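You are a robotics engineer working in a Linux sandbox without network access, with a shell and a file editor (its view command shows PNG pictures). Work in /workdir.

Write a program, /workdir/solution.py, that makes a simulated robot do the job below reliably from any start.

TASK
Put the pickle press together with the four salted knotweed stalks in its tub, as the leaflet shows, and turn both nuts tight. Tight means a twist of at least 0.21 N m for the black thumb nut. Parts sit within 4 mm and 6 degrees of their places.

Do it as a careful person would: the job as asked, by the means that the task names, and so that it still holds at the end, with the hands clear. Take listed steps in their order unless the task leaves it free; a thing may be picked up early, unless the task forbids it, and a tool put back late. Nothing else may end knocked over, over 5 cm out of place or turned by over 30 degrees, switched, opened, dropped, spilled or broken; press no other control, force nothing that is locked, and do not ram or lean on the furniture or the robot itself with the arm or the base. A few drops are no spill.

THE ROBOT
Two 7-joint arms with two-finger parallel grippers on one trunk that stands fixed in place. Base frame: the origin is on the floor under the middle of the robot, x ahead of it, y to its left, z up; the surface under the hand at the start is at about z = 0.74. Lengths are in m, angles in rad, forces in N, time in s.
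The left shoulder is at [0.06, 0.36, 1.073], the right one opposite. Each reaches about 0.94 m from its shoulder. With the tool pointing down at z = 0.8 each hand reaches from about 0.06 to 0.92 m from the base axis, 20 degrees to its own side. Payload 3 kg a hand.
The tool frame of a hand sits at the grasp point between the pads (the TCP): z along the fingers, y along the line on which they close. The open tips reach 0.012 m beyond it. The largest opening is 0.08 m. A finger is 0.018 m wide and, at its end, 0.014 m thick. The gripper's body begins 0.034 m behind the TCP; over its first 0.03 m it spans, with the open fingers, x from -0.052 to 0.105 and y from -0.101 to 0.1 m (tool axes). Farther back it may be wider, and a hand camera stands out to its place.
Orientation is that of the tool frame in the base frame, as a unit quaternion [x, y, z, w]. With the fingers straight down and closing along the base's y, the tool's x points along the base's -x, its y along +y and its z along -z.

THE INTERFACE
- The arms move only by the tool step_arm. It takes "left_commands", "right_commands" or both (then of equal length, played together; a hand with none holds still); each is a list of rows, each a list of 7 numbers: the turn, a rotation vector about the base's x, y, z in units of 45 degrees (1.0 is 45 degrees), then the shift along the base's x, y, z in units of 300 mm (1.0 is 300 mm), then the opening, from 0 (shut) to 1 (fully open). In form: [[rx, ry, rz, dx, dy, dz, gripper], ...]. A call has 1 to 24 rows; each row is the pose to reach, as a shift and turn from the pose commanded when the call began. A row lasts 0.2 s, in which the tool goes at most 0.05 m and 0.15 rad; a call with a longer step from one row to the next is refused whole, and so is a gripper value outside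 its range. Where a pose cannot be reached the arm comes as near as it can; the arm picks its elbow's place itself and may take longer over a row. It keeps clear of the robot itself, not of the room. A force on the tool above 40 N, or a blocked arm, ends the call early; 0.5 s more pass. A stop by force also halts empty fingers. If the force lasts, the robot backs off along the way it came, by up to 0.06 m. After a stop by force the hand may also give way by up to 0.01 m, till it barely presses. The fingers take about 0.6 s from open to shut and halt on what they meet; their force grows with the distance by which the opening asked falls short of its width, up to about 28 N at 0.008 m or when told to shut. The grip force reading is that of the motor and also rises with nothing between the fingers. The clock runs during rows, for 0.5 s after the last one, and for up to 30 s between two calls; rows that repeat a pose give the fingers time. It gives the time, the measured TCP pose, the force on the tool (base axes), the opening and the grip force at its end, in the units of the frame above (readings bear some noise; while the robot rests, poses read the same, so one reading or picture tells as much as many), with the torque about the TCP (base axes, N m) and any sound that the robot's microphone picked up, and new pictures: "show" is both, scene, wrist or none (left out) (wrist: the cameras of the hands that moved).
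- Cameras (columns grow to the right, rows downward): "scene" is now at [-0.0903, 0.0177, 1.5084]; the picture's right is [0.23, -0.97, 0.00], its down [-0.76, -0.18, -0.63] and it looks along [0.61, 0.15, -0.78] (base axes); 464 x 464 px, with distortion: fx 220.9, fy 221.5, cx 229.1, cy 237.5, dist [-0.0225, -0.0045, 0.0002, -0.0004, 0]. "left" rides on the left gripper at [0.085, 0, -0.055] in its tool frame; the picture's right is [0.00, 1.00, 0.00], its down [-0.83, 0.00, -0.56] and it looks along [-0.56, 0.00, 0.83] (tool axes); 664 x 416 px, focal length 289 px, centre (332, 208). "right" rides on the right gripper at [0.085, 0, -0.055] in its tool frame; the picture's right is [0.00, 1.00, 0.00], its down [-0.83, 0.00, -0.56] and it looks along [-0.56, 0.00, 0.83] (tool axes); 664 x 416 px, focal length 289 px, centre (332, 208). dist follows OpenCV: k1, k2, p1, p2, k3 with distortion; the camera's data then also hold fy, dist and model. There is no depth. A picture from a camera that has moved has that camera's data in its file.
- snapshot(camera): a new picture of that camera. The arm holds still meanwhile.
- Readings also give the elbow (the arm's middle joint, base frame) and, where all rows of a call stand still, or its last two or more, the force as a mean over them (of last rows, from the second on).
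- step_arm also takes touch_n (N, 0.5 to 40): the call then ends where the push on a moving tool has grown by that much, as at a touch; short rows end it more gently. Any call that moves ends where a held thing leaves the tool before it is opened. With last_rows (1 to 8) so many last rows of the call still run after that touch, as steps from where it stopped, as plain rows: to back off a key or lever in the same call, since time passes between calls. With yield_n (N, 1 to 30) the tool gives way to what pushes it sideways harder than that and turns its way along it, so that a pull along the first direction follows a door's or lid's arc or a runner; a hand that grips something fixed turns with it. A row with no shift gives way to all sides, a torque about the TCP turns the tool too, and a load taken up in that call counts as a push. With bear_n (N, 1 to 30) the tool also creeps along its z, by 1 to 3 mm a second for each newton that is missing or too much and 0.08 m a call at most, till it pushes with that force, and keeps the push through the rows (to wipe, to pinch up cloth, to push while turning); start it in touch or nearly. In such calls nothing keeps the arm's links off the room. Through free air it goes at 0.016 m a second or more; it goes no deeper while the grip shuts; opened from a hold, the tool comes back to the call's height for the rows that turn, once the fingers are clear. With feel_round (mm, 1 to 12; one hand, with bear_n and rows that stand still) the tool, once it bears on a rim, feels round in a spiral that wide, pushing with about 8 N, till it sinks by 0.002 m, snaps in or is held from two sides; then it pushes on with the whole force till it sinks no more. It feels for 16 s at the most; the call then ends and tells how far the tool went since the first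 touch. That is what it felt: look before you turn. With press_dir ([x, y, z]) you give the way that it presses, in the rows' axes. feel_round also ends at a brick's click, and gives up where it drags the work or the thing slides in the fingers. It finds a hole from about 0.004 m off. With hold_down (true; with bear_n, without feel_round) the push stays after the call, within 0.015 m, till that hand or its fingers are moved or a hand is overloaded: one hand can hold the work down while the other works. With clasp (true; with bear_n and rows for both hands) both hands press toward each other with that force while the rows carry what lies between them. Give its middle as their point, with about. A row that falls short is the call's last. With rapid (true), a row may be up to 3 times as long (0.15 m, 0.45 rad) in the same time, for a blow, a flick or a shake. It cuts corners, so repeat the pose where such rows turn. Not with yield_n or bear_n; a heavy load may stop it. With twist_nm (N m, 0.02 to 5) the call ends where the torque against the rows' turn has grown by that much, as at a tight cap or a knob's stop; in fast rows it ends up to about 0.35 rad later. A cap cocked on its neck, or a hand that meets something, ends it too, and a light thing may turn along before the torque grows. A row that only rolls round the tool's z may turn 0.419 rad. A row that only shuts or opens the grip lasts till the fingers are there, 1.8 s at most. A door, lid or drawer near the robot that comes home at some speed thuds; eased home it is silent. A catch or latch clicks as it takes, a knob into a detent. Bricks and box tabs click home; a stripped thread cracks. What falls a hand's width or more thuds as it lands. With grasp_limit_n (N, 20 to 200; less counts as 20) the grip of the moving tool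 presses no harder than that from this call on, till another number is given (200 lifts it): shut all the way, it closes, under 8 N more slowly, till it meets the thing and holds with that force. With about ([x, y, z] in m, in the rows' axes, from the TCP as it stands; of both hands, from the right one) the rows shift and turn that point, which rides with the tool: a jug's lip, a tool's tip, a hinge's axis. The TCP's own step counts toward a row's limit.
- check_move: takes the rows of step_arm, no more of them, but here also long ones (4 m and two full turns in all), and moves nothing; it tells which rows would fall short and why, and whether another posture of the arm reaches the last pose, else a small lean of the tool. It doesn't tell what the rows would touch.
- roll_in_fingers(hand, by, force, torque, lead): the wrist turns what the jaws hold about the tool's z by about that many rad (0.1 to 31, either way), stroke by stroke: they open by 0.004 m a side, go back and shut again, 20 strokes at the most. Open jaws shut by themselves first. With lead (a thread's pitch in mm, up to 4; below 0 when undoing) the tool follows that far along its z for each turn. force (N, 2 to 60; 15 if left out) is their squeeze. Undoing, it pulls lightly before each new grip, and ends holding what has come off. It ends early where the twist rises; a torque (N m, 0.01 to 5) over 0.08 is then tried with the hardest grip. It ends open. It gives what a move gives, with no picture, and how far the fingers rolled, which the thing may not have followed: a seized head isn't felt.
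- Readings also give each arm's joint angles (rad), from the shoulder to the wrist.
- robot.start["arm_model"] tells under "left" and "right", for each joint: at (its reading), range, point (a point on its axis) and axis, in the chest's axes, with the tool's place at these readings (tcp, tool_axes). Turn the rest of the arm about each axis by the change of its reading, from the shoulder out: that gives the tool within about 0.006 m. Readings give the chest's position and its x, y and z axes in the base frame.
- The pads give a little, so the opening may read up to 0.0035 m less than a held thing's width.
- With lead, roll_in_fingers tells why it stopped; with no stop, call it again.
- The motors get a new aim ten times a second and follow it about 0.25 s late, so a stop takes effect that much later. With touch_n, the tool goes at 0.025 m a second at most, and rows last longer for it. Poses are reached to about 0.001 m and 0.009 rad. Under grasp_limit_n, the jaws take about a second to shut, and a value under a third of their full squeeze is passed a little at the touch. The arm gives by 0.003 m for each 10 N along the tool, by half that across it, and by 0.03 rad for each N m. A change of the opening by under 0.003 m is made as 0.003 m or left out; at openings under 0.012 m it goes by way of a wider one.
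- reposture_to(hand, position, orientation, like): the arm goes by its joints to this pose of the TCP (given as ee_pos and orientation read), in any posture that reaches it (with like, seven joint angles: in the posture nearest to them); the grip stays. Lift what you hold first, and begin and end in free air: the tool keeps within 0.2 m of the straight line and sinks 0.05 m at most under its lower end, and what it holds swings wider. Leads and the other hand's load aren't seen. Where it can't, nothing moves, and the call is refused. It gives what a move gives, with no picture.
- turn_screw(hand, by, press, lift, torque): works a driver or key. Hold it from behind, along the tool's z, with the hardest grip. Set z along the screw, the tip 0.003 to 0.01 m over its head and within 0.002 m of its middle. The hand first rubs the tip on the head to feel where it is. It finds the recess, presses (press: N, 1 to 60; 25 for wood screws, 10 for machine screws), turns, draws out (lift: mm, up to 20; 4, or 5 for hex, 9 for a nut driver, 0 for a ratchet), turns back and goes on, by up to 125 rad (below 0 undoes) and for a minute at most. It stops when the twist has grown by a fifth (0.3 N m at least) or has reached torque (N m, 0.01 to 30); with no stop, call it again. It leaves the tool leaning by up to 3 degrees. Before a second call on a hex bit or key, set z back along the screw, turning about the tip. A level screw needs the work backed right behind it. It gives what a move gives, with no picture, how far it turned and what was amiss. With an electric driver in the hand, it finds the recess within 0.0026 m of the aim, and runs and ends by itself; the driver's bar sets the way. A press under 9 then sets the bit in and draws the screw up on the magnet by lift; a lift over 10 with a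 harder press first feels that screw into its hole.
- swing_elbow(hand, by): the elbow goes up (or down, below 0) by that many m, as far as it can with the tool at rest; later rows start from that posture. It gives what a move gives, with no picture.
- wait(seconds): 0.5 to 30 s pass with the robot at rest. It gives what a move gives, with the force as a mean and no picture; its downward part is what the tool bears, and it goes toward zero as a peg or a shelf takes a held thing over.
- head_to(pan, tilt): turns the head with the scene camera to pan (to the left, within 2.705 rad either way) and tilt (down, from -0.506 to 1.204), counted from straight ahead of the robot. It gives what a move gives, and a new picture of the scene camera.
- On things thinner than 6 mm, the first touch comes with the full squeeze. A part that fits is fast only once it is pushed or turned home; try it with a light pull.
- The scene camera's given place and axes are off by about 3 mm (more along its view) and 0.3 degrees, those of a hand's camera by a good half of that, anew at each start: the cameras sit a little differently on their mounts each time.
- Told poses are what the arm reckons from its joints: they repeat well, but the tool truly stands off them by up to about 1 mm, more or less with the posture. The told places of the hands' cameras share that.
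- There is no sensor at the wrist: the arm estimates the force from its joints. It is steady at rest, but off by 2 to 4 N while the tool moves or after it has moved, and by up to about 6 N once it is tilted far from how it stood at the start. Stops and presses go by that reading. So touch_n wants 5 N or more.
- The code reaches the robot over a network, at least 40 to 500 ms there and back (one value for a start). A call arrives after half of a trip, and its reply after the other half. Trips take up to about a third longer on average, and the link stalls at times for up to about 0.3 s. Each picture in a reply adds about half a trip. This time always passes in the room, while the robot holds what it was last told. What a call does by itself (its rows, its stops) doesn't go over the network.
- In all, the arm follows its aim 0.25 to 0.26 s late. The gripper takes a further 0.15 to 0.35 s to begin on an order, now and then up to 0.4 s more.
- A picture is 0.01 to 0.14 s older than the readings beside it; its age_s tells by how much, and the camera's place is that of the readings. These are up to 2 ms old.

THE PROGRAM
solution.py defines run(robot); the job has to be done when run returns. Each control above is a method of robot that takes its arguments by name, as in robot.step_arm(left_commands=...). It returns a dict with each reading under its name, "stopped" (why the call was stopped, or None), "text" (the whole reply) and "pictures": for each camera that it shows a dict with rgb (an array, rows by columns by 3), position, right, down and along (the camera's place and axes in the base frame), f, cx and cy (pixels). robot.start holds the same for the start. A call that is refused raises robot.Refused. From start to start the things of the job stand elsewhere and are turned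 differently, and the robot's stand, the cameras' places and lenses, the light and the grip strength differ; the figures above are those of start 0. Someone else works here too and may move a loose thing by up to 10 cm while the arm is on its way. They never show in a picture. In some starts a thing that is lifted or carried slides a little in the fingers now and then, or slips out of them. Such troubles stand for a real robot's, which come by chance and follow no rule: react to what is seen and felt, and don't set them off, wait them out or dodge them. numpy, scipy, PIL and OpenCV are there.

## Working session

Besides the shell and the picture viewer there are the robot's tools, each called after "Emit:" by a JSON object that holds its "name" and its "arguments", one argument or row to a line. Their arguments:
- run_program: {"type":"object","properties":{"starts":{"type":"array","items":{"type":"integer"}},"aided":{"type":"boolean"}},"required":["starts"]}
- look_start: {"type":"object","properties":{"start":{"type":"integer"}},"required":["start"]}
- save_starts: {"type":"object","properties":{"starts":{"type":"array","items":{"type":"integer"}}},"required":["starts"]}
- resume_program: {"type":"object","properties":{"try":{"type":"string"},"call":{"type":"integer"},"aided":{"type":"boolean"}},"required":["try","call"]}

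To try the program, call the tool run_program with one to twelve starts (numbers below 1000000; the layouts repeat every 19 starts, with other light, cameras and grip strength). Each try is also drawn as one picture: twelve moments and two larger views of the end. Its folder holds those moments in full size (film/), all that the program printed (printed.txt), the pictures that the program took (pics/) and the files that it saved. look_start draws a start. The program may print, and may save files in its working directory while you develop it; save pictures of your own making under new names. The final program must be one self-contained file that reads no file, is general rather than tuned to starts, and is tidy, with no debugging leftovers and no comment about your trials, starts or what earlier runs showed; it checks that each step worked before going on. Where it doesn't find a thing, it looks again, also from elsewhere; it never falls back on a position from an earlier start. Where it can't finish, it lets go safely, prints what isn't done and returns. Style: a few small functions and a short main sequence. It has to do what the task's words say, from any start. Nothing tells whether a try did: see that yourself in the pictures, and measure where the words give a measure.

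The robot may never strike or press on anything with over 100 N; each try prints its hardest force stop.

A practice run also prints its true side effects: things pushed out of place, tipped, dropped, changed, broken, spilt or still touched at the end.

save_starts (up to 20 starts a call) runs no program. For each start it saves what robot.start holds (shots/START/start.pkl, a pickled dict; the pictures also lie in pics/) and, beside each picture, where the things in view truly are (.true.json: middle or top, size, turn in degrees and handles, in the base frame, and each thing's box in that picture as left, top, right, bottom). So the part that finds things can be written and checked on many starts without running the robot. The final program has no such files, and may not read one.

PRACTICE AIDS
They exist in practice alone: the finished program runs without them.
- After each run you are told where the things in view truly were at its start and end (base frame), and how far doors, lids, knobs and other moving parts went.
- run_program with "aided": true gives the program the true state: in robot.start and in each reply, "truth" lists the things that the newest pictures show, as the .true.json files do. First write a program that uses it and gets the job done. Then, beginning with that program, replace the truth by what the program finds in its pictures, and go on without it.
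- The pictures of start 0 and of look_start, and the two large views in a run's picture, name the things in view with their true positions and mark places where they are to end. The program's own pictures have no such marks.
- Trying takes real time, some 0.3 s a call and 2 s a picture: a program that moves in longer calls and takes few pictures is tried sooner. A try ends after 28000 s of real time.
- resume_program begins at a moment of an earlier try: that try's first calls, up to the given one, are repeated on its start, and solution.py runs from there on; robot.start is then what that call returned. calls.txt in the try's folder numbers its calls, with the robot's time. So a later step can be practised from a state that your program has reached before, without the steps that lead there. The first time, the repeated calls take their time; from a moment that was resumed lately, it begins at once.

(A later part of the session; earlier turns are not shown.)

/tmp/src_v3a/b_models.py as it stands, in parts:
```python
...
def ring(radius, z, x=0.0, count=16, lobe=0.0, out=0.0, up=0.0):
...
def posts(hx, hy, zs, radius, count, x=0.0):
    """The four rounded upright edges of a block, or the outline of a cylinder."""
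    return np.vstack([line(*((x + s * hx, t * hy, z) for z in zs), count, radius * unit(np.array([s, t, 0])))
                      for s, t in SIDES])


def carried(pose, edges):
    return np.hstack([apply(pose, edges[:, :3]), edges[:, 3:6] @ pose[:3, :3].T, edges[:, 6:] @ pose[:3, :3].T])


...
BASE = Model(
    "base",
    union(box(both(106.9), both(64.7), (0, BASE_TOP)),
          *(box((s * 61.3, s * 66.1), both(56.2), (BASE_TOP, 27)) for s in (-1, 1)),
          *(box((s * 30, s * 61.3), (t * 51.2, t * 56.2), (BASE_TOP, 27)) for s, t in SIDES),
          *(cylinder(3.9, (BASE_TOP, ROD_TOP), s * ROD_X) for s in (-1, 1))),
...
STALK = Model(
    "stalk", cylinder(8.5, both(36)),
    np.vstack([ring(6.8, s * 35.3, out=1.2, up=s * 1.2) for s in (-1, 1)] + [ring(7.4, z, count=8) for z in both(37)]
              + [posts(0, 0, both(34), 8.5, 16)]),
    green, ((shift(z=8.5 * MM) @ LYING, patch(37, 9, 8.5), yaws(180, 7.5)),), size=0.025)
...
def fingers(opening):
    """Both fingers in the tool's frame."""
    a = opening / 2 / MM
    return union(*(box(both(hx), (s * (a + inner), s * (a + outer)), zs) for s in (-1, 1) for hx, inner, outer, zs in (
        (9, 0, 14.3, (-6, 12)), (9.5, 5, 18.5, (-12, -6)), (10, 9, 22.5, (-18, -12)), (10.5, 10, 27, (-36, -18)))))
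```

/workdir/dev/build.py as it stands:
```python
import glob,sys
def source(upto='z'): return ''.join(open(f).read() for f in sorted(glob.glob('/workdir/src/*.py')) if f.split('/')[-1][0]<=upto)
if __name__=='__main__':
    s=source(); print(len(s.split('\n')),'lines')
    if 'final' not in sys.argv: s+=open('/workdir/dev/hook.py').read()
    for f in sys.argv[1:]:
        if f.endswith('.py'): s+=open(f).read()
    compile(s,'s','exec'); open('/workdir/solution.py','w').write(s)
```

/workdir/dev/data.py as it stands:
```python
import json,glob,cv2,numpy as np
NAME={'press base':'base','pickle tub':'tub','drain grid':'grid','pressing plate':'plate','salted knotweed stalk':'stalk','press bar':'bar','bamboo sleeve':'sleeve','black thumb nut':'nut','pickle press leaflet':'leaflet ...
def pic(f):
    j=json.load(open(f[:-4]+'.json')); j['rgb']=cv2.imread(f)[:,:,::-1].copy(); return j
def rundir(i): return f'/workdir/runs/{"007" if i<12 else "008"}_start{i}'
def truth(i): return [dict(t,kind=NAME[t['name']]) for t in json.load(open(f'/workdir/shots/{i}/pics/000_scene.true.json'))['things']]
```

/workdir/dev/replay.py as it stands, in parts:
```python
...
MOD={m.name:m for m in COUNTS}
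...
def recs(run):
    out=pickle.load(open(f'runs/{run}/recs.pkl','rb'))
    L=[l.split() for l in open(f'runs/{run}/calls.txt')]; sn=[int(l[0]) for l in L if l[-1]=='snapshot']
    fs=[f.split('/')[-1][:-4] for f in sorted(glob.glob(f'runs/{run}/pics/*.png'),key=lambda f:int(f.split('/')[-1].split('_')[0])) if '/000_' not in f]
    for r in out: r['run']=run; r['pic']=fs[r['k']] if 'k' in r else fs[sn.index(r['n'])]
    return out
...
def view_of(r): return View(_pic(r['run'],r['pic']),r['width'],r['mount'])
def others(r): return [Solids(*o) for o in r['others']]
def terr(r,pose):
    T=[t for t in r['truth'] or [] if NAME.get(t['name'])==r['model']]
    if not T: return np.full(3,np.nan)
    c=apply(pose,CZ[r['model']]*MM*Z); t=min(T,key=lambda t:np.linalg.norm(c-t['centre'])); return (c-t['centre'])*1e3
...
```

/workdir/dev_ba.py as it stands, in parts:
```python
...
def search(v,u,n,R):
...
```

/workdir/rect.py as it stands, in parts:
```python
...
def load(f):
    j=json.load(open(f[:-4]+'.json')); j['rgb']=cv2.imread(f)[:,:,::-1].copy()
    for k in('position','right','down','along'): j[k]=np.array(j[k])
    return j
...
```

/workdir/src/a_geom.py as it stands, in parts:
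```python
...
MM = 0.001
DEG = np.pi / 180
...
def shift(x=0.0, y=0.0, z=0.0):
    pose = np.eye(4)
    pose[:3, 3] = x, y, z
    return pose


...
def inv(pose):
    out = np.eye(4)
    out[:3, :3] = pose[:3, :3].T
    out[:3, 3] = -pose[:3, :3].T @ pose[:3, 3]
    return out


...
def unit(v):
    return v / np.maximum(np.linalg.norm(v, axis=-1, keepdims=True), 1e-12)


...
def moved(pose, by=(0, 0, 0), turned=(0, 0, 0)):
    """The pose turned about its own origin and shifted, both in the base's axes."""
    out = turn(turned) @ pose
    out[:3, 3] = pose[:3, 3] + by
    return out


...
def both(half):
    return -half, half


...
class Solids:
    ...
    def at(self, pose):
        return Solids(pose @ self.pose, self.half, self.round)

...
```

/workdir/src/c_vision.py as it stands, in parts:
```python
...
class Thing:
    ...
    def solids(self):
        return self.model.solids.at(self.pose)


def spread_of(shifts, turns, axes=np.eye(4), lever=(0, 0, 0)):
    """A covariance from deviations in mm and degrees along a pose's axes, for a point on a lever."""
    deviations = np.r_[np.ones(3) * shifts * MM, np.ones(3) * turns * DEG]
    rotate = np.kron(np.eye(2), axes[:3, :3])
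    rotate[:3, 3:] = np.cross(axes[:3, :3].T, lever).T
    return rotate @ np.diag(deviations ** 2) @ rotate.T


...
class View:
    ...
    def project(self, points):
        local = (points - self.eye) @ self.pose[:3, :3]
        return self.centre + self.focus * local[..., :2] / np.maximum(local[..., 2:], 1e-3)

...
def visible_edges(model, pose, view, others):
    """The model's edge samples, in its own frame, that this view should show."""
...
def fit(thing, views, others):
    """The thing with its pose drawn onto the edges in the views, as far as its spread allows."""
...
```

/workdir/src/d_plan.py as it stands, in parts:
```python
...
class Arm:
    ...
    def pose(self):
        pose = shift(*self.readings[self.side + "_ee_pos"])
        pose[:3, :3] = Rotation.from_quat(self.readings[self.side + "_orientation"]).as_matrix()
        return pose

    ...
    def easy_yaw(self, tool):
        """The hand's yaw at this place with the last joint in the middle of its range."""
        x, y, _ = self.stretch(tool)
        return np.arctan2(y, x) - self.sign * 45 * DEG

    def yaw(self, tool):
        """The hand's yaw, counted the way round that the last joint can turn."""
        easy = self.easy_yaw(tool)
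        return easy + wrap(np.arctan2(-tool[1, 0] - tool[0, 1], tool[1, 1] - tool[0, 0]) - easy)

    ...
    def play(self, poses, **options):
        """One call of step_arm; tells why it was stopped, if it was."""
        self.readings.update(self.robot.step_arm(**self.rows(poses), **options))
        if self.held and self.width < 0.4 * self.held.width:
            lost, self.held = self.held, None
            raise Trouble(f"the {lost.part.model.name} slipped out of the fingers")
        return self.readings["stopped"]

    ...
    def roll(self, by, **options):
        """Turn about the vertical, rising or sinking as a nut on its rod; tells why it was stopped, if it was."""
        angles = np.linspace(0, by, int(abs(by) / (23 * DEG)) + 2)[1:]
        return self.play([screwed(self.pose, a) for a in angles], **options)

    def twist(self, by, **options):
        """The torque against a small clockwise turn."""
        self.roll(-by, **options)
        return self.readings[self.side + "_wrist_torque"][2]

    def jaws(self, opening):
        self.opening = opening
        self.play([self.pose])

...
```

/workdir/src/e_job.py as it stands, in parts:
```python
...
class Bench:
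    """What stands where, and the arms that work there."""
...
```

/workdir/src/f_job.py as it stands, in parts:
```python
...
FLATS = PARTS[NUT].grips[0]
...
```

```bash
cd /workdir && ls runs/019_start32/film | head -20; python3 - <<'EOF'
import cv2,glob,numpy as np
fs=sorted(glob.glob('runs/019_start32/film/*.png'))
print(fs)
ims=[cv2.imread(f) for f in fs if 'scene' in f or True]
ims=[cv2.resize(i,(420,420)) for i in ims[6:12]]
cv2.imwrite('v/s2.png',np.vstack([np.hstack(ims[:3]),np.hstack(ims[3:6])]))
EOF
sed -n '605,640p' runs/019_start32/calls.txt | tr '\n' ';'; grep -E '^\[(60[0-9]|61[0-9]|62[0-9]|63[0-6]) ' runs/019_start32/log.txt | sed "s/{'stops so far[^}]*}//" | cut -c1-120 | tail -32
```

```text
00_0s.png
01_40s.png
02_75s.png
03_124s.png
04_174s.png
05_243s.png
06_336s.png
07_463s.png
08_602s.png
09_743s.png
10_870s.png
11_1012s.png
['runs/019_start32/film/00_0s.png', 'runs/019_start32/film/01_40s.png', 'runs/019_start32/film/02_75s.png', 'runs/019_start32/film/03_124s.png', 'runs/019_start32/film/04_174s.png', 'runs/019_start32/film/05_243s.png', 'runs/019_start32/film/06_336s.png', 'runs/019_start32/film/07_463s.png', 'runs/019_start32/film/08_602s.png', 'runs/019_start32/film/09_743s.png', 'runs/019_start32/film/10_870s.png', 'runs/019_start32/film/11_1012s.png']
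605 739.0 s step_arm;606 740.2 s step_arm;607 743.1 s step_arm;608 744.7 s step_arm;609 747.5 s step_arm;610 748.4 s step_arm;611 750.3 s step_arm;612 753.1 s step_arm;613 754.3 s step_arm;614 757.1 s step_arm;615 758.9 s step_arm;616 761.7 s step_arm;617 763.5 s step_arm;618 766.3 s step_arm;619 767.1 s step_arm;620 768.4 s step_arm;621 771.6 s step_arm;622 773.6 s step_arm;623 776.4 s step_arm;624 778.1 s step_arm;625 780.9 s step_arm;626 782.1 s step_arm;627 785.0 s step_arm;628 785.8 s step_arm;629 787.5 s step_arm;630 790.7 s step_arm;631 791.9 s step_arm;632 794.7 s step_arm;633 796.6 s step_arm;634 798.9 s step_arm;635 800.0 s step_arm;636 801.2 s step_arm;637 802.1 s step_arm;638 802.9 s step_arm;639 803.7 s step_arm;640 804.5 s step_arm;[605 739s]   step {}   T 0.14 F [-1.8, 0.2, 0.5] w 0.0459 q7 -1.747 z 0.8614
[606 740s]   step {}   T 0.11 F [-1.8, 0.4, 0.6] w 0.0279 q7 -1.745 z 0.8614
[607 743s]   step {'twist_nm': 0.3}   T 0.15 F [-3.7, -3.8, 3.7] w 0.0279 q7 1.852 z 0.8607
[608 745s]   step {}   T 0.15 F [-1.6, 0.5, 0.6] w 0.0459 q7 1.855 z 0.8607
[609 748s]   step {}   T 0.09 F [-2.1, 0.8, -0.4] w 0.0459 q7 -1.67 z 0.861
[610 748s]   step {}   T 0.09 F [-2.3, 1.0, -0.3] w 0.0459 q7 -1.644 z 0.8607
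[611 750s]   step {}   T 0.16 F [-3.2, -1.6, -0.2] w 0.0279 q7 -1.637 z 0.8605
[612 753s]   step {'twist_nm': 0.3}   T 0.02 F [-1.5, 3.5, 0.4] w 0.0279 q7 1.857 z 0.86
[613 754s]   step {}   T 0.16 F [-1.3, 0.9, 0.2] w 0.0459 q7 1.861 z 0.8598
[614 757s]   step {}   T 0.05 F [-1.8, 0.9, -0.8] w 0.0459 q7 -1.658 z 0.8604
[615 759s]   step {}   T 0.1 F [-2.5, -0.5, -0.5] w 0.0279 q7 -1.655 z 0.8604
[616 762s]   step {'twist_nm': 0.3}   T 0.14 F [-4.5, -9.0, 9.0] w 0.0279 q7 1.862 z 0.8596
[617 764s]   step {}   T 0.09 F [-0.1, 1.3, -0.1] w 0.0459 q7 1.874 z 0.8596
[618 766s]   step {}   T 0.07 F [-1.3, 0.3, -0.5] w 0.0459 q7 -1.635 z 0.8605
[619 767s]   step {}   T 0.11 F [-1.2, 0.8, -0.5] w 0.0459 q7 -1.595 z 0.8587
[620 768s]   step {}   T 0.11 F [-1.1, 1.1, 0.0] w 0.0282 q7 -1.595 z 0.8582
[621 772s]   step {'twist_nm': 0.3}   T 0.28 F [-9.2, -3.6, 9.1] w 0.0282 q7 1.841 z 0.8575
[622 774s]   step {}   T 0.26 F [-1.5, 1.2, 0.0] w 0.0462 q7 1.857 z 0.8574
[623 776s]   step {}   T 0.14 F [-2.1, 0.0, 0.4] w 0.0462 q7 -1.616 z 0.8586
[624 778s]   step {}   T 0.16 F [-1.8, 0.3, 0.7] w 0.0282 q7 -1.613 z 0.8586
[625 781s]   step {'twist_nm': 0.3}   T 0.21 F [-3.7, 0.8, 4.4] w 0.0282 q7 1.845 z 0.8576
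[626 782s]   step {}   T 0.2 F [-1.2, 1.4, -0.1] w 0.0462 q7 1.843 z 0.8576
[627 785s]   step {}   T 0.01 F [-0.7, 1.0, -0.3] w 0.0462 q7 -1.609 z 0.8591
[628 786s]   step {}   T 0.09 F [-1.2, 1.5, -0.1] w 0.0462 q7 -1.597 z 0.8566
[629 788s]   step {}   T 0.07 F [-1.4, 1.4, 0.1] w 0.0279 q7 -1.597 z 0.8566
[630 791s]   step {'twist_nm': 0.3}   T 0.04 F [-1.7, 0.7, -0.2] w 0.0279 q7 1.803 z 0.8558
[631 792s]   step {}   T 0.07 F [-1.4, -0.5, -0.2] w 0.0459 q7 1.801 z 0.8558
[632 795s]   step {}   T 0.13 F [-1.6, 0.8, -0.3] w 0.0459 q7 -1.613 z 0.8559
[633 797s]   step {}   T 0.15 F [-2.1, -2.1, -0.5] w 0.0282 q7 -1.607 z 0.8559
[634 799s]   step {'twist_nm': 0.3}   T 0.06 F [-0.1, -1.0, -0.2] w 0.0282 q7 0.773 z 0.8556
[635 800s]   step {'bear_n': 20} stopped in row 3 (right hand): the force on the tool passed its limit at 40 N (the read
[636 801s]   step {'bear_n': 20} stopped in row 1 (right hand): the force on the tool passed its limit at 47 N (the read
```

View /workdir/v/s2.png

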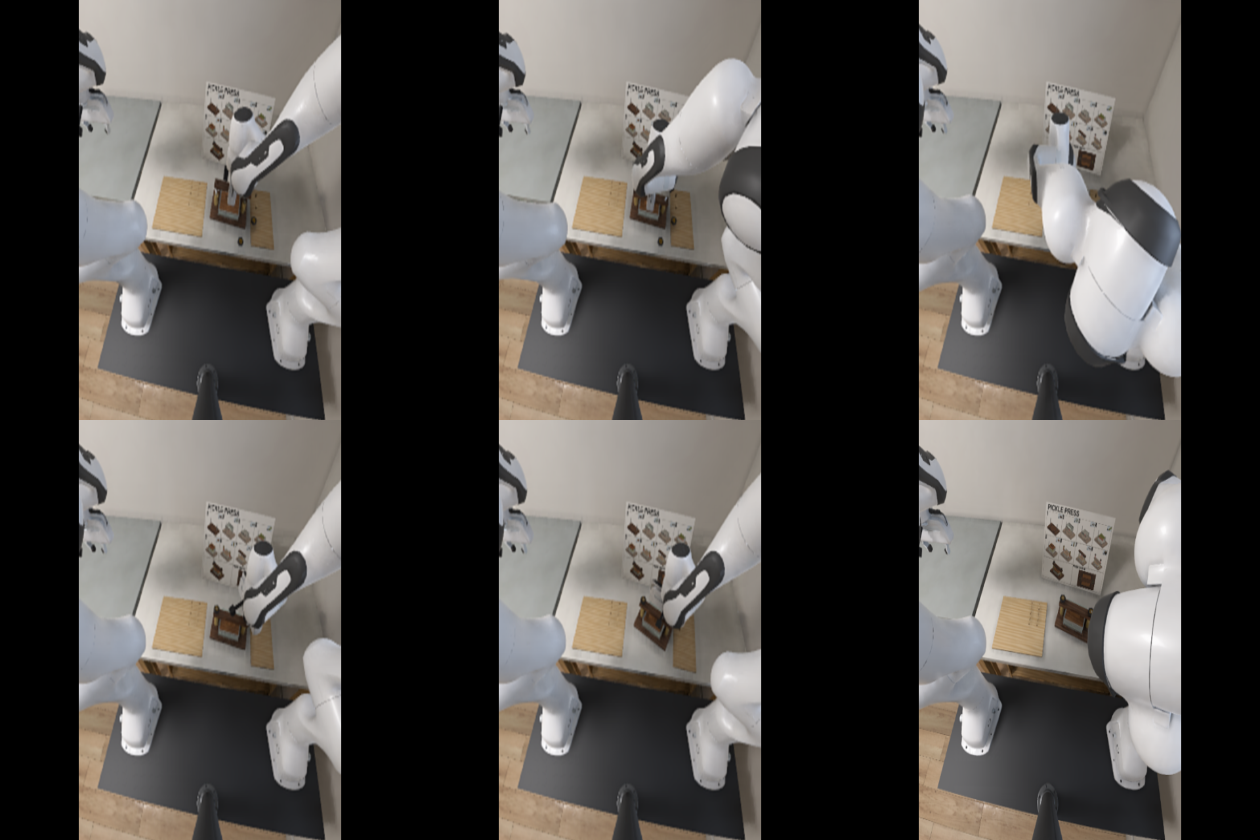

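View /workdir/v/s1.png

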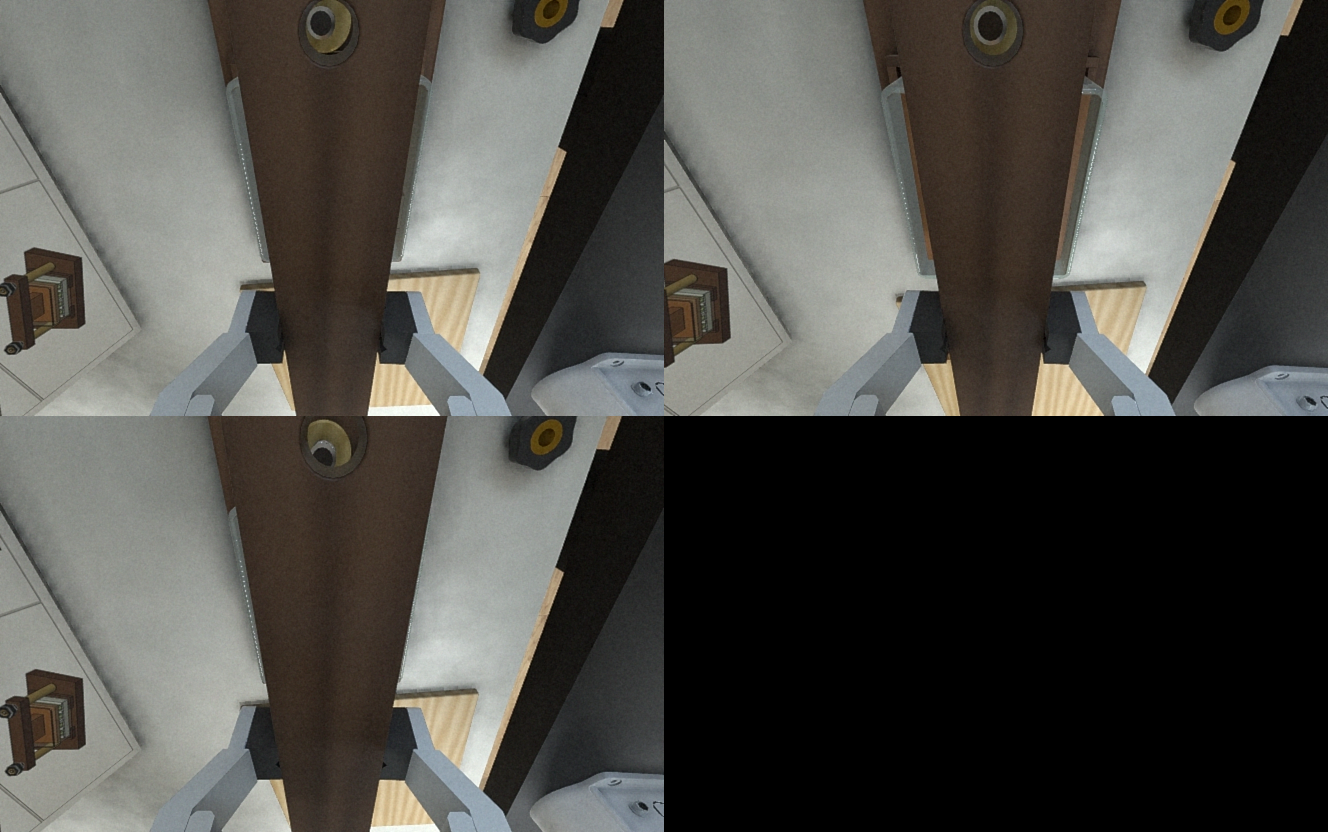

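```bash
cd /workdir && python3 - <<'EOF'
import pickle
s=pickle.load(open('shots/13/start.pkl','rb'))
for h in ('left','right'):
    m=s['arm_model'][h]; print(h,[ (j['range'],j['at']) for j in (m['joints'] if 'joints' in m else m.values()) if isinstance(j,dict)])
EOF
cat > /tmp/x.py <<'EOF'


def run(robot):
    b = Bench(robot); arm = b.arms[1]; arm.opening = FLATS.opening
    def say(s):
        r = arm.readings
        print(s, 'F', r['right_wrist_force'], 'q', r['right_joint angles'], 'elb', r['right_elbow'], 'pos', r['right_ee_pos'], 'yaw %.0f easy %.0f' % (arm.yaw(arm.pose) / DEG, arm.easy_yaw(arm.pose) / DEG), (r['stopped'] or '')[:400])
    say('start')
    arm.jaws(0); say('shut')
    arm.roll(-163 * DEG, twist_nm=0.3); say('rolled')
    arm.play([arm.pose] * 6, bear_n=20); say('bear')
    arm.twist(2 * DEG, bear_n=20); say('step')
    p = robot.head_to(pan=-0.9, tilt=0.5)
EOF
python3 dev/build.py final /tmp/x.py
```

```text
left []
right []
1537 lines
```

Emit:
{"name": "resume_program", "arguments": {
  "try": "runs/019_start32",
  "call": 632,
  "aided": true
}}

```text
start 32: the program ran to its end; ended at 803 s after 5 calls; force stops 5, the hardest at 47 N; side effects: pp nut0 is still touched; picture: runs/020_start32/film.png
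truly, at the start (base frame, m): press base middle [0.391, -0.057, 0.798], turned -95.0 degrees; pickle tub middle [0.607, 0.34, 0.762], turned 118.0 degrees; drain grid middle [0.303, 0.345, 0.758], turned -66.0 degrees; pressing plate middle [0.298, 0.181, 0.767], turned -167.0 degrees; salted knotweed stalk middle [0.398, 0.16, 0.757], turned -90.0 degrees; salted knotweed stalk middle [0.426, 0.16, 0.757], turned -90.0 degrees; salted knotweed stalk middle [0.454, 0.16, 0.757], turned -90.0 degrees; salted knotweed stalk middle [0.552, 0.181, 0.748], turned -109.0 degrees; press bar middle [0.385, -0.295, 0.757], turned 0.0 degrees; bamboo sleeve middle [0.497, -0.112, 0.771], turned -61.0 degrees; bamboo sleeve middle [0.42, -0.23, 0.78], turned -90.0 degrees; black thumb nut middle [0.354, -0.211, 0.757], turned 135.0 degrees; black thumb nut middle [0.265, -0.135, 0.748], turned -173.0 degrees; pickle press leaflet middle [0.718, -0.075, 0.873], turned -97.0 degrees; fittings board middle [0.385, -0.26, 0.753], turned -90.0 degrees; pickling board middle [0.385, 0.235, 0.749], turned -90.0 degrees
truly, at the end (base frame, m): press base middle [0.396, -0.064, 0.798], turned -97.0 degrees; pickle tub middle [0.395, -0.063, 0.782], turned 83.0 degrees; drain grid middle [0.395, -0.063, 0.773], turned -97.0 degrees; pressing plate middle [0.394, -0.065, 0.803], turned -97.0 degrees; salted knotweed stalk middle [0.39, -0.103, 0.776], turned 173.0 degrees; press bar middle [0.395, -0.064, 0.829], turned 83.0 degrees; bamboo sleeve middle [0.386, -0.146, 0.791], turned -76.0 degrees; bamboo sleeve middle [0.405, 0.018, 0.791], turned -98.0 degrees; black thumb nut middle [0.386, -0.146, 0.846], turned 126.0 degrees; black thumb nut middle [0.405, 0.019, 0.846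], turned 140.0 degrees; fittings board middle [0.385, -0.26, 0.753], turned -90.0 degrees; pickle press leaflet middle [0.718, -0.075, 0.873], turned -97.0 degrees; pickling board middle [0.385, 0.235, 0.749], turned -90.0 degrees
start F [-1.6, 0.8, -0.3] q [-1.091, 0.771, 1.482, 2.66, -1.19, 0.836, -1.613] elb [0.237, -0.5221, 1.2941] pos [0.3858, -0.146, 0.8561] yaw 172 easy 78 
shut F [-2.2, -2.1, -0.2] q [-1.091, 0.77, 1.482, 2.66, -1.189, 0.838, -1.607] elb [0.2368, -0.5221, 1.2951] pos [0.3855, -0.1465, 0.8561] yaw 171 easy 78 
rolled F [0.0, 1.1, -0.2] q [-1.005, 0.199, 1.484, 2.742, -0.501, 0.426, 0.796] elb [0.1671, -0.3749, 1.3811] pos [0.3854, -0.1461, 0.8554] yaw 8 easy 78 
bear F [-4.5, -0.9, 1.9] q [-0.99, 0.195, 1.468, 2.74, -0.496, 0.426, 0.794] elb [0.1669, -0.3729, 1.3811] pos [0.3859, -0.146, 0.8549] yaw 8 easy 78 stopped in row 3 (right hand): the force on the tool passed its limit at 40 N (the readings are from after the stop); the commanded pose is now the measured one
step F [-1.7, -2.2, 1.9] q [-0.984, 0.185, 1.466, 2.74, -0.468, 0.421, 0.801] elb [0.1649, -0.37, 1.382] pos [0.3869, -0.1461, 0.8551] yaw 6 easy 78 stopped in row 1 (right hand): the force on the tool passed its limit at 47 N (the readings are from after the stop); the commanded pose is now the measured one
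```

```bash
cd /workdir && cat > dev/net.py <<'EOF'
import sys,re,numpy as np,collections
S=collections.defaultdict(list)
def v(l): return np.array(l.split('err[')[1].split(']')[0].split(),float)
for d in sys.argv[1:]:
    L=open(d+'/log.txt').read().split('\n'); last=None
    for i,l in enumerate(L):
        m=re.search(r'refit (\w+) held',l)
        if m and 'err[' in l and i+2<len(L) and 'refit base' in L[i+2] and 'err[' in L[i+2]: last=(m[1],v(l),v(L[i+2]),float(L[i+2].split(' m')[1].split()[0].split('/')[-1]))
        if (' insert' in l) and last: S[last[0]].append([*(last[1]-last[2]),np.hypot(*last[1][:2]),np.hypot(*last[2][:2]),last[3]]); last=None
for k,s in S.items():
    s=np.array(s); n=np.hypot(s[:,0],s[:,1]); P=lambda a:np.percentile(a,[50,90,100]).round(1)
    print(k,len(s),'net',P(n),'z',P(abs(s[:,2])),'held',P(s[:,3]),'base',P(s[:,4]),'match',np.percentile(s[:,5],[0,10,50]).round(2))
EOF
python3 dev/net.py runs/011_* runs/012_* ; echo; python3 dev/net.py runs/019_*
```

```text
tub 28 net [1.5 3.7 4.4] z [1.1 4.9 6.9] held [1.6 3.3 4.7] base [0.5 1.4 2.1] match [0.52 0.62 0.68]
grid 14 net [0.7 1.4 3. ] z [0.2 0.6 1.4] held [1.1 1.5 3.4] base [0.9 1.7 2.6] match [0.69 0.7  0.78]
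stalk 56 net [0.9 1.8 2.9] z [0.5 1.5 1.9] held [0.9 1.9 2.9] base [1.2 2.5 4. ] match [0.35 0.58 0.78]
plate 15 net [0.6 5.6 9.1] z [0.4 0.8 0.9] held [0.9 1.6 2. ] base [0.9 6.5 9.9] match [0.5  0.53 0.76]
sleeve 26 net [0.8 1.5 2. ] z [0.3 0.8 1.2] held [0.7 1.3 1.7] base [0.9 1.7 2.3] match [0.7  0.77 0.84]
bar 12 net [0.7 1.9 3.6] z [0.2 0.9 1.4] held [0.8 1.4 2. ] base [1.  1.9 4.9] match [0. 0. 0.]
nut 24 net [0.7 1.3 2. ] z [0.3 0.6 0.9] held [0.8 1.2 1.6] base [0.9 1.6 2.2] match [0.69 0.77 0.84]

tub 5 net [0.2 0.6 0.8] z [0.5 0.9 1.1] held [0.7 1.2 1.4] base [0.9 1.3 1.5] match [0.59 0.6  0.65]
grid 4 net [0.9 1.  1.1] z [0.2 0.5 0.6] held [0.5 0.8 0.9] base [0.8 1.1 1.2] match [0.6  0.62 0.73]
stalk 16 net [1.  2.6 3.7] z [0.4 2.2 3.1] held [0.8 2.2 3.6] base [1.  1.2 1.3] match [0.72 0.74 0.82]
plate 4 net [0.9 1.1 1.2] z [0.2 0.4 0.4] held [0.5 0.6 0.6] base [1.1 1.3 1.3] match [0.71 0.74 0.84]
sleeve 8 net [0.4 1.  1.3] z [0.4 1.  1.4] held [0.6 1.1 1.5] base [0.7 1.1 1.2] match [0.77 0.77 0.86]
bar 5 net [2.3 4.1 5.2] z [0.2 0.6 0.6] held [0.5 1.9 1.9] base [1.4 3.7 5. ] match [0. 0. 0.]
nut 8 net [0.7 1.2 1.2] z [0.2 0.3 0.4] held [0.6 0.9 0.9] base [0.6 1.  1.3] match [0.71 0.74 0.82]
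```

```bash
cd /workdir && cat > /tmp/a.py <<'EOF'
exec(open('dev/replay.py').read())
R=recs('019_start28')
for i,r in enumerate(R[:-2]):
    if not r['others'] and r['model'] in('plate','bar','grid','tub') and R[i+2]['model']=='base':
        b=R[i+2]; v0=view_of(b); oth=others(b); out=[]
        held=[o for o in oth if np.abs(o.pose[0]-MOD[r['model']].solids.at(r['out']).pose[0]).max()<1e-3]
        rest=[o for o in oth if not any(o is h for h in held)]
        for y in (0,20,35,50,65,80):
            d=v0.tool@shift(y=y*MM)@inv(v0.tool); v=copy(v0); v.tool=d@v0.tool; v.pose=d@v0.pose; v.eye=v.pose[:3,3]; v.fingers=v0.fingers.at(d)
            e=visible_edges(BASE,b['out'],v,rest+[h.at(d) for h in held]); ax=np.abs(e[:,3:6]).argmax(1)
            out.append(f"{y}:{np.bincount(ax,minlength=3)}")
        print(r['model'],r['n'],' '.join(out))
EOF
python3 /tmp/a.py; grep -n "stalk held" runs/019_*/log.txt | cut -c1-170 | awk -F'err' '{split($2,a,/[][ ]+/); if (a[2]^2+a[3]^2+a[4]^2>4) print}'
```

```text
tub 26 0:[72 49 38] 20:[92 50 48] 35:[92 50 48] 50:[92 49 48] 65:[90 49 48] 80:[90 49 45]
tub 28 0:[53 35 12] 20:[50 37 20] 35:[52 38 16] 50:[59 37 14] 65:[60 37 14] 80:[55 35 14]
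grid 51 0:[36  4  0] 20:[34  4 10] 35:[34  4 19] 50:[34 17 27] 65:[29 16 29] 80:[28 16 22]
grid 53 0:[28 30 44] 20:[34 18 31] 35:[34 18 22] 50:[33  3 15] 65:[32  3 12] 80:[30  3  9]
plate 165 0:[16 17  0] 20:[12 17  0] 35:[15 17  0] 50:[18 17  8] 65:[29 20 17] 80:[32 22 26]
plate 167 0:[ 8 17  6] 20:[10 17 10] 35:[11 17 16] 50:[12 16 16] 65:[17 16 16] 80:[15 16 19]
bar 232 0:[8 1 0] 20:[4 8 0] 35:[10 13  2] 50:[10 14  6] 65:[ 8 18 12] 80:[14 26 18]
bar 234 0:[8 0 0] 20:[10  4  1] 35:[13  8  4] 50:[8 9 6] 65:[ 8 13  9] 80:[ 6 15 17]
runs/019_start19/log.txt:50:[99 116s]  refit stalk held m0.63/0.83 d[ 2.9 -0.3 -2.6] r[-0.3 -2.7 -0. ] err[ 3.5 -0.7 -3.1] yaw85
runs/019_start32/log.txt:88:[158 182s]  refit stalk held m0.64/0.76 d[-0.3 -2.3 -2. ] r[-2.3  0.2  0.2] err[ 0.1 -2.6 -2.8] yaw174
runs/019_start33/log.txt:37:[79 116s]  refit stalk held m0.75/0.81 d[ 0.  -0.1 -0.1] r[-0.  -0.1  0. ] err[ 0.9 -0.4 -1.8] yaw-8
runs/019_start33/log.txt:63:[122 176s]  refit stalk held m0.73/0.90 d[-0.2 -1.9 -1.2] r[-0.9 -0.   0.2] err[ 0.5 -1.7 -1.8] yaw172
```

```bash
cd /workdir && cat > /tmp/a.py <<'EOF'
exec(open('dev/replay.py').read())
import os
for run in sorted(os.listdir('runs')):
    if run[:3] not in ('012','019'): continue
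    out=[]
    for r in [r for r in recs(run) if r['model']=='stalk' and not r['others'] and r['width']>.05][::2]:
        v=view_of(r); e=terr(r,r['pose'])
        if np.isnan(e).any(): continue
        p=moved(r['pose'],-e*MM)
        f=fit(Thing(STALK,p,r['spreads'][1]),[v],[]); d=(f.pose-p)[:3,3]*1e3; s=unit(p[:3,3]-v.eye)
        out.append(f"{d@s:.1f}({f.match:.2f};{(inv(v.tool)[:3,:3]@e).round(1)[[0,2]]})")
    print(run,' '.join(out))
EOF
python3 /tmp/a.py
```

```text
012_start19 
012_start20 -1.6(0.77;[-0.1 -0. ]) 0.4(0.87;[0.2 0.9]) 0.4(0.92;[-0.4 -1.4]) 0.5(0.89;[-0.2  0.7])
012_start22 0.6(0.91;[-0.5  1.3]) 1.3(0.95;[-1.   0.5]) 1.9(0.88;[-1.5  0.8]) 1.0(0.86;[0.9 0.2])
012_start23 0.1(0.84;[-1.  0.]) -0.5(0.84;[-1.5  0.4]) 1.1(0.88;[-2.   1.4]) -1.1(0.85;[-0.3  0.5])
012_start24 -0.8(0.80;[-0.2  1.2]) -0.8(0.82;[-0.2  0.4]) -0.8(0.83;[-0.5  0.5]) 2.3(0.67;[-0.   0.2])
012_start25 1.2(0.83;[-2.3  0.4]) -0.1(0.90;[-2.3  0.4]) 2.1(0.86;[-0.6 -4.8]) 1.8(0.83;[-0.9  1.2])
012_start27 0.1(0.84;[-2.1  0.7]) -1.8(0.78;[-0.9 -0.5]) 0.5(0.87;[-1.5 -0.2]) -0.4(0.79;[-1.1  0.4])
012_start28 -0.7(0.87;[1.5 0.9]) 0.0(0.85;[0.9 0.9]) 0.9(0.86;[1.  1.2])
012_start31 -0.4(0.83;[-0.1  1. ]) 0.7(0.86;[-0.9  1.3]) 0.2(0.89;[-0.9  0.3]) -0.2(0.85;[-0.4  1. ])
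012_start32 
012_start33 0.8(0.87;[0.6 0.9]) 1.0(0.85;[0.3 1.2]) -0.3(0.87;[0.1 1.7]) -0.8(0.88;[ 1.4 -0.6])
012_start34 -2.7(0.84;[-0.9  0. ]) -2.2(0.82;[-0.2  0.6]) -0.7(0.88;[-1.1  0.6]) -2.6(0.84;[0.1 0.2])
019_start19 -0.0(0.87;[-0.3 -0.6]) -0.2(0.84;[0.4 1.3]) 0.8(0.81;[ 0.4 -1.9]) 0.8(0.84;[0.1 0.3])
019_start28 -1.1(0.84;[1.7 1. ]) -0.8(0.85;[1.9 1. ]) -0.4(0.85;[0.6 0.7])
019_start32 -0.4(0.78;[-0.8  1. ]) -1.6(0.78;[-0.5  0.4]) 0.7(0.85;[-0.5  0.9]) 0.6(0.76;[-0.4  0.3])
019_start33 1.2(0.82;[ 0.5 -0. ]) 1.0(0.86;[-0.1  1. ]) 0.9(0.81;[0.5 1.1]) -0.1(0.89;[1.  1.3])
```

```bash
cd /workdir && grep "stalk held" runs/019_start19/log.txt runs/019_start32/log.txt | cut -c1-150; cat > /tmp/a.py <<'EOF'
exec(open('dev/replay.py').read())
rs=[r for r in recs('019_start19') if r['n']==99 and r['model']=='stalk']+[r for r in recs('019_start32') if r['n']==158 and r['model']=='stalk']
ims=[]
for r in rs:
    v=view_of(r)
    for key in('pose','out'):
        im=cv2.resize(np.clip(v.image*1.3,0,255).astype(np.uint8)[230:400,200:464],None,fx=2.5,fy=2.5,interpolation=cv2.INTER_CUBIC)
        e=carried(r[key],visible_edges(STALK,r[key],v,[]))
        for p in (v.project(e[:,:3])-(200,230)+.5)*2.5: cv2.circle(im,tuple(int(a) for a in p),1,(255,0,255),-1)
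        ims.append(im[...,::-1])
cv2.imwrite('v/s0.png',np.vstack([np.hstack(ims[:2]),np.hstack(ims[2:])]))
EOF
python3 /tmp/a.py
```

```text
runs/019_start19/log.txt:[76 91s]  refit stalk held m0.81 d[-0.1  0.  -0.2] r[-0.   0.1  0. ] err[ 0.1 -0.5  0.4] yaw-94
runs/019_start19/log.txt:[78 92s]  refit stalk held m0.82 d[ 0.1 -0.  -0.1] r[-0.1 -0.   0.1] err[-0.   0.1  0.2] yaw-94
runs/019_start19/log.txt:[97 114s]  refit stalk held m0.42/0.85 d[0.1 0.1 1.5] r[ 0.3 -0.6  0.5] err[-0.3 -1.   0.2] yaw86
runs/019_start19/log.txt:[99 116s]  refit stalk held m0.63/0.83 d[ 2.9 -0.3 -2.6] r[-0.3 -2.7 -0. ] err[ 3.5 -0.7 -3.1] yaw85
runs/019_start19/log.txt:[117 136s]  refit stalk held m0.48/0.80 d[ 0.3 -0.2 -1.6] r[-0.6 -0.1 -0.1] err[-0.1 -0.8  0.3] yaw-94
runs/019_start19/log.txt:[119 137s]  refit stalk held m0.81 d[ 0.1  0.1 -0.1] r[ 0.1 -0.   0.1] err[ 0.3 -0.2  0.2] yaw-95
runs/019_start19/log.txt:[136 156s]  refit stalk held m0.74/0.84 d[ 0.7 -0.1 -0.1] r[-0.1  0.1 -0.1] err[ 0.5 -0.6 -0.4] yaw-94
runs/019_start19/log.txt:[138 158s]  refit stalk held m0.89 d[ 0.1 -0.  -0.1] r[ 0. -0. -0.] err[ 0.2 -0.3 -1.3] yaw-94
runs/019_start32/log.txt:[89 104s]  refit stalk held m0.76/0.80 d[ 0.   0.1 -0. ] r[0.1 0.  0. ] err[ 0.1 -0.6 -1. ] yaw174
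runs/019_start32/log.txt:[91 105s]  refit stalk held m0.81 d[0.  0.1 0. ] r[ 0.  -0.   0.1] err[-0.3 -0.5 -0.3] yaw174
runs/019_start32/log.txt:[111 130s]  refit stalk held m0.75/0.75 d[0.  0.  0.2] r[ 0.  -0.1  0.1] err[-0.  -0.5 -0.2] yaw174
runs/019_start32/log.txt:[113 131s]  refit stalk held m0.83 d[0.  0.  0.1] r[ 0.  -0.1  0. ] err[-0.2 -0.8 -0.7] yaw174
runs/019_start32/log.txt:[134 156s]  refit stalk held m0.76/0.83 d[-0.  -0.1  0.2] r[-0. -0.  0.] err[ 0.8 -0.8 -0.7] yaw174
runs/019_start32/log.txt:[136 158s]  refit stalk held m0.86 d[-0. -0.  0.] r[-0.  0. -0.] err[ 0.4 -0.2 -0. ] yaw174
runs/019_start32/log.txt:[156 181s]  refit stalk held m0.70/0.79 d[ 0.   0.1 -0.1] r[ 0.  -0.1 -0.1] err[ 0.4 -0.4 -0.4] yaw174
runs/019_start32/log.txt:[158 182s]  refit stalk held m0.64/0.76 d[-0.3 -2.3 -2. ] r[-2.3  0.2  0.2] err[ 0.1 -2.6 -2.8] yaw174
```

View /workdir/v/s0.png

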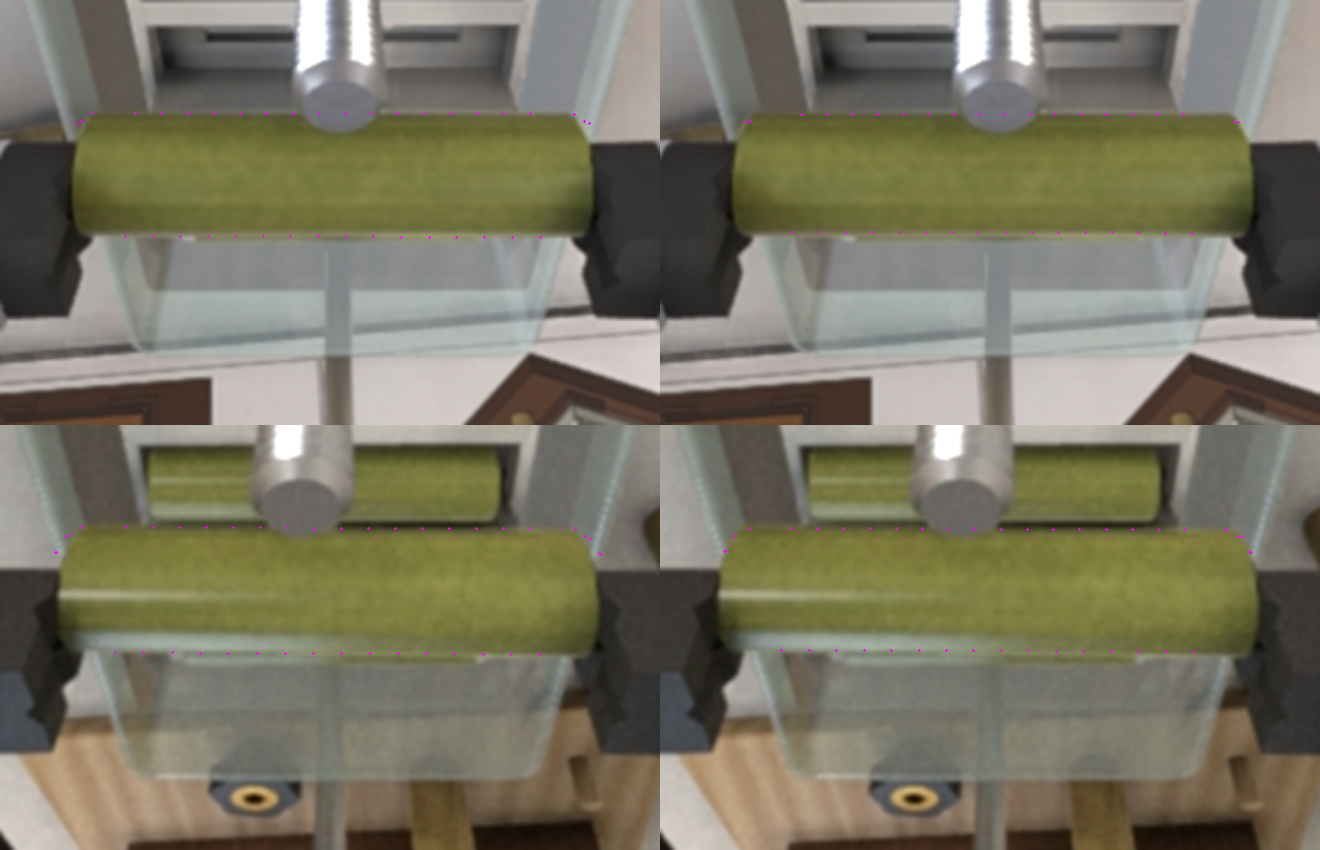

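```bash
cd /workdir && cat > /tmp/a.py <<'EOF'
exec(open('dev/replay.py').read())
import os
H=[];P=[]
for run in sorted(os.listdir('runs')):
    if run[:3] not in ('012','019'): continue
    for r in [r for r in recs(run) if r['model']=='stalk'][::3]:
        e=terr(r,r['out'])
        if np.isnan(e).any() or np.abs(e).max()>2.5: continue
        v=view_of(r); v.colour=None
        (P if r['others'] else H).append((r,v,r['out']))
H=H[::2][:25];P=P[::2][:25]
print(len(H),len(P))
def ends(r,z,b): return [ring(r,s*z,out=b,up=s*b) for s in(-1,1)]
V={'cur':ends(6.8,35.3,1.2)+[ring(7.4,z,count=8) for z in both(37)]}
for r,z,b in((6.8,35.3,1.2),(6.8,34.8,1.2),(6.4,35,1.2),(6.5,34.3,1.4),(6,34.3,1.8),(6,33.8,1.8),(6.9,35,.8)): V[f'{r},{z},{b}']=ends(r,z,b)
for r,z in((7.4,37),(7,36.5),(6.5,37),(7.4,36.3)): V[f'face{r},{z}']=ends(6.5,34.3,1.4)+[ring(r,s*z,count=8) for s in(-1,1)]
for k,E in V.items():
    M=replace(STALK,edges=np.vstack(E+[posts(0,0,both(34),8.5,16)])); o=[]
    for S in H,P:
        F=[(fit(Thing(M,p,spread_of(1,1)),[v],others(r)),r,v) for r,v,p in S]
        o.append(f"m{np.mean([f.match for f,r,v in F]):.3f} sight{np.mean([terr(r,f.pose)@unit(f.pose[:3,3]-v.eye) for f,r,v in F]):.2f}")
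    print(k,*o)
EOF
python3 /tmp/a.py
```

```text
14 25
cur m0.799 sight0.15 m0.888 sight0.05
6.8,35.3,1.2 m0.832 sight0.14 m0.887 sight0.05
6.8,34.8,1.2 m0.847 sight0.17 m0.813 sight0.00
6.4,35,1.2 m0.862 sight0.15 m0.825 sight0.01
6.5,34.3,1.4 m0.886 sight0.13 m0.802 sight0.06
6,34.3,1.8 m0.856 sight0.15 m0.835 sight0.00
6,33.8,1.8 m0.887 sight0.12 m0.802 sight0.07
6.9,35,0.8 m0.891 sight0.11 m0.792 sight0.08
face7.4,37 m0.850 sight0.12 m0.789 sight0.08
face7,36.5 m0.890 sight0.13 m0.771 sight0.01
face6.5,37 m0.886 sight0.13 m0.779 sight0.03
face7.4,36.3 m0.889 sight0.14 m0.766 sight0.02
```

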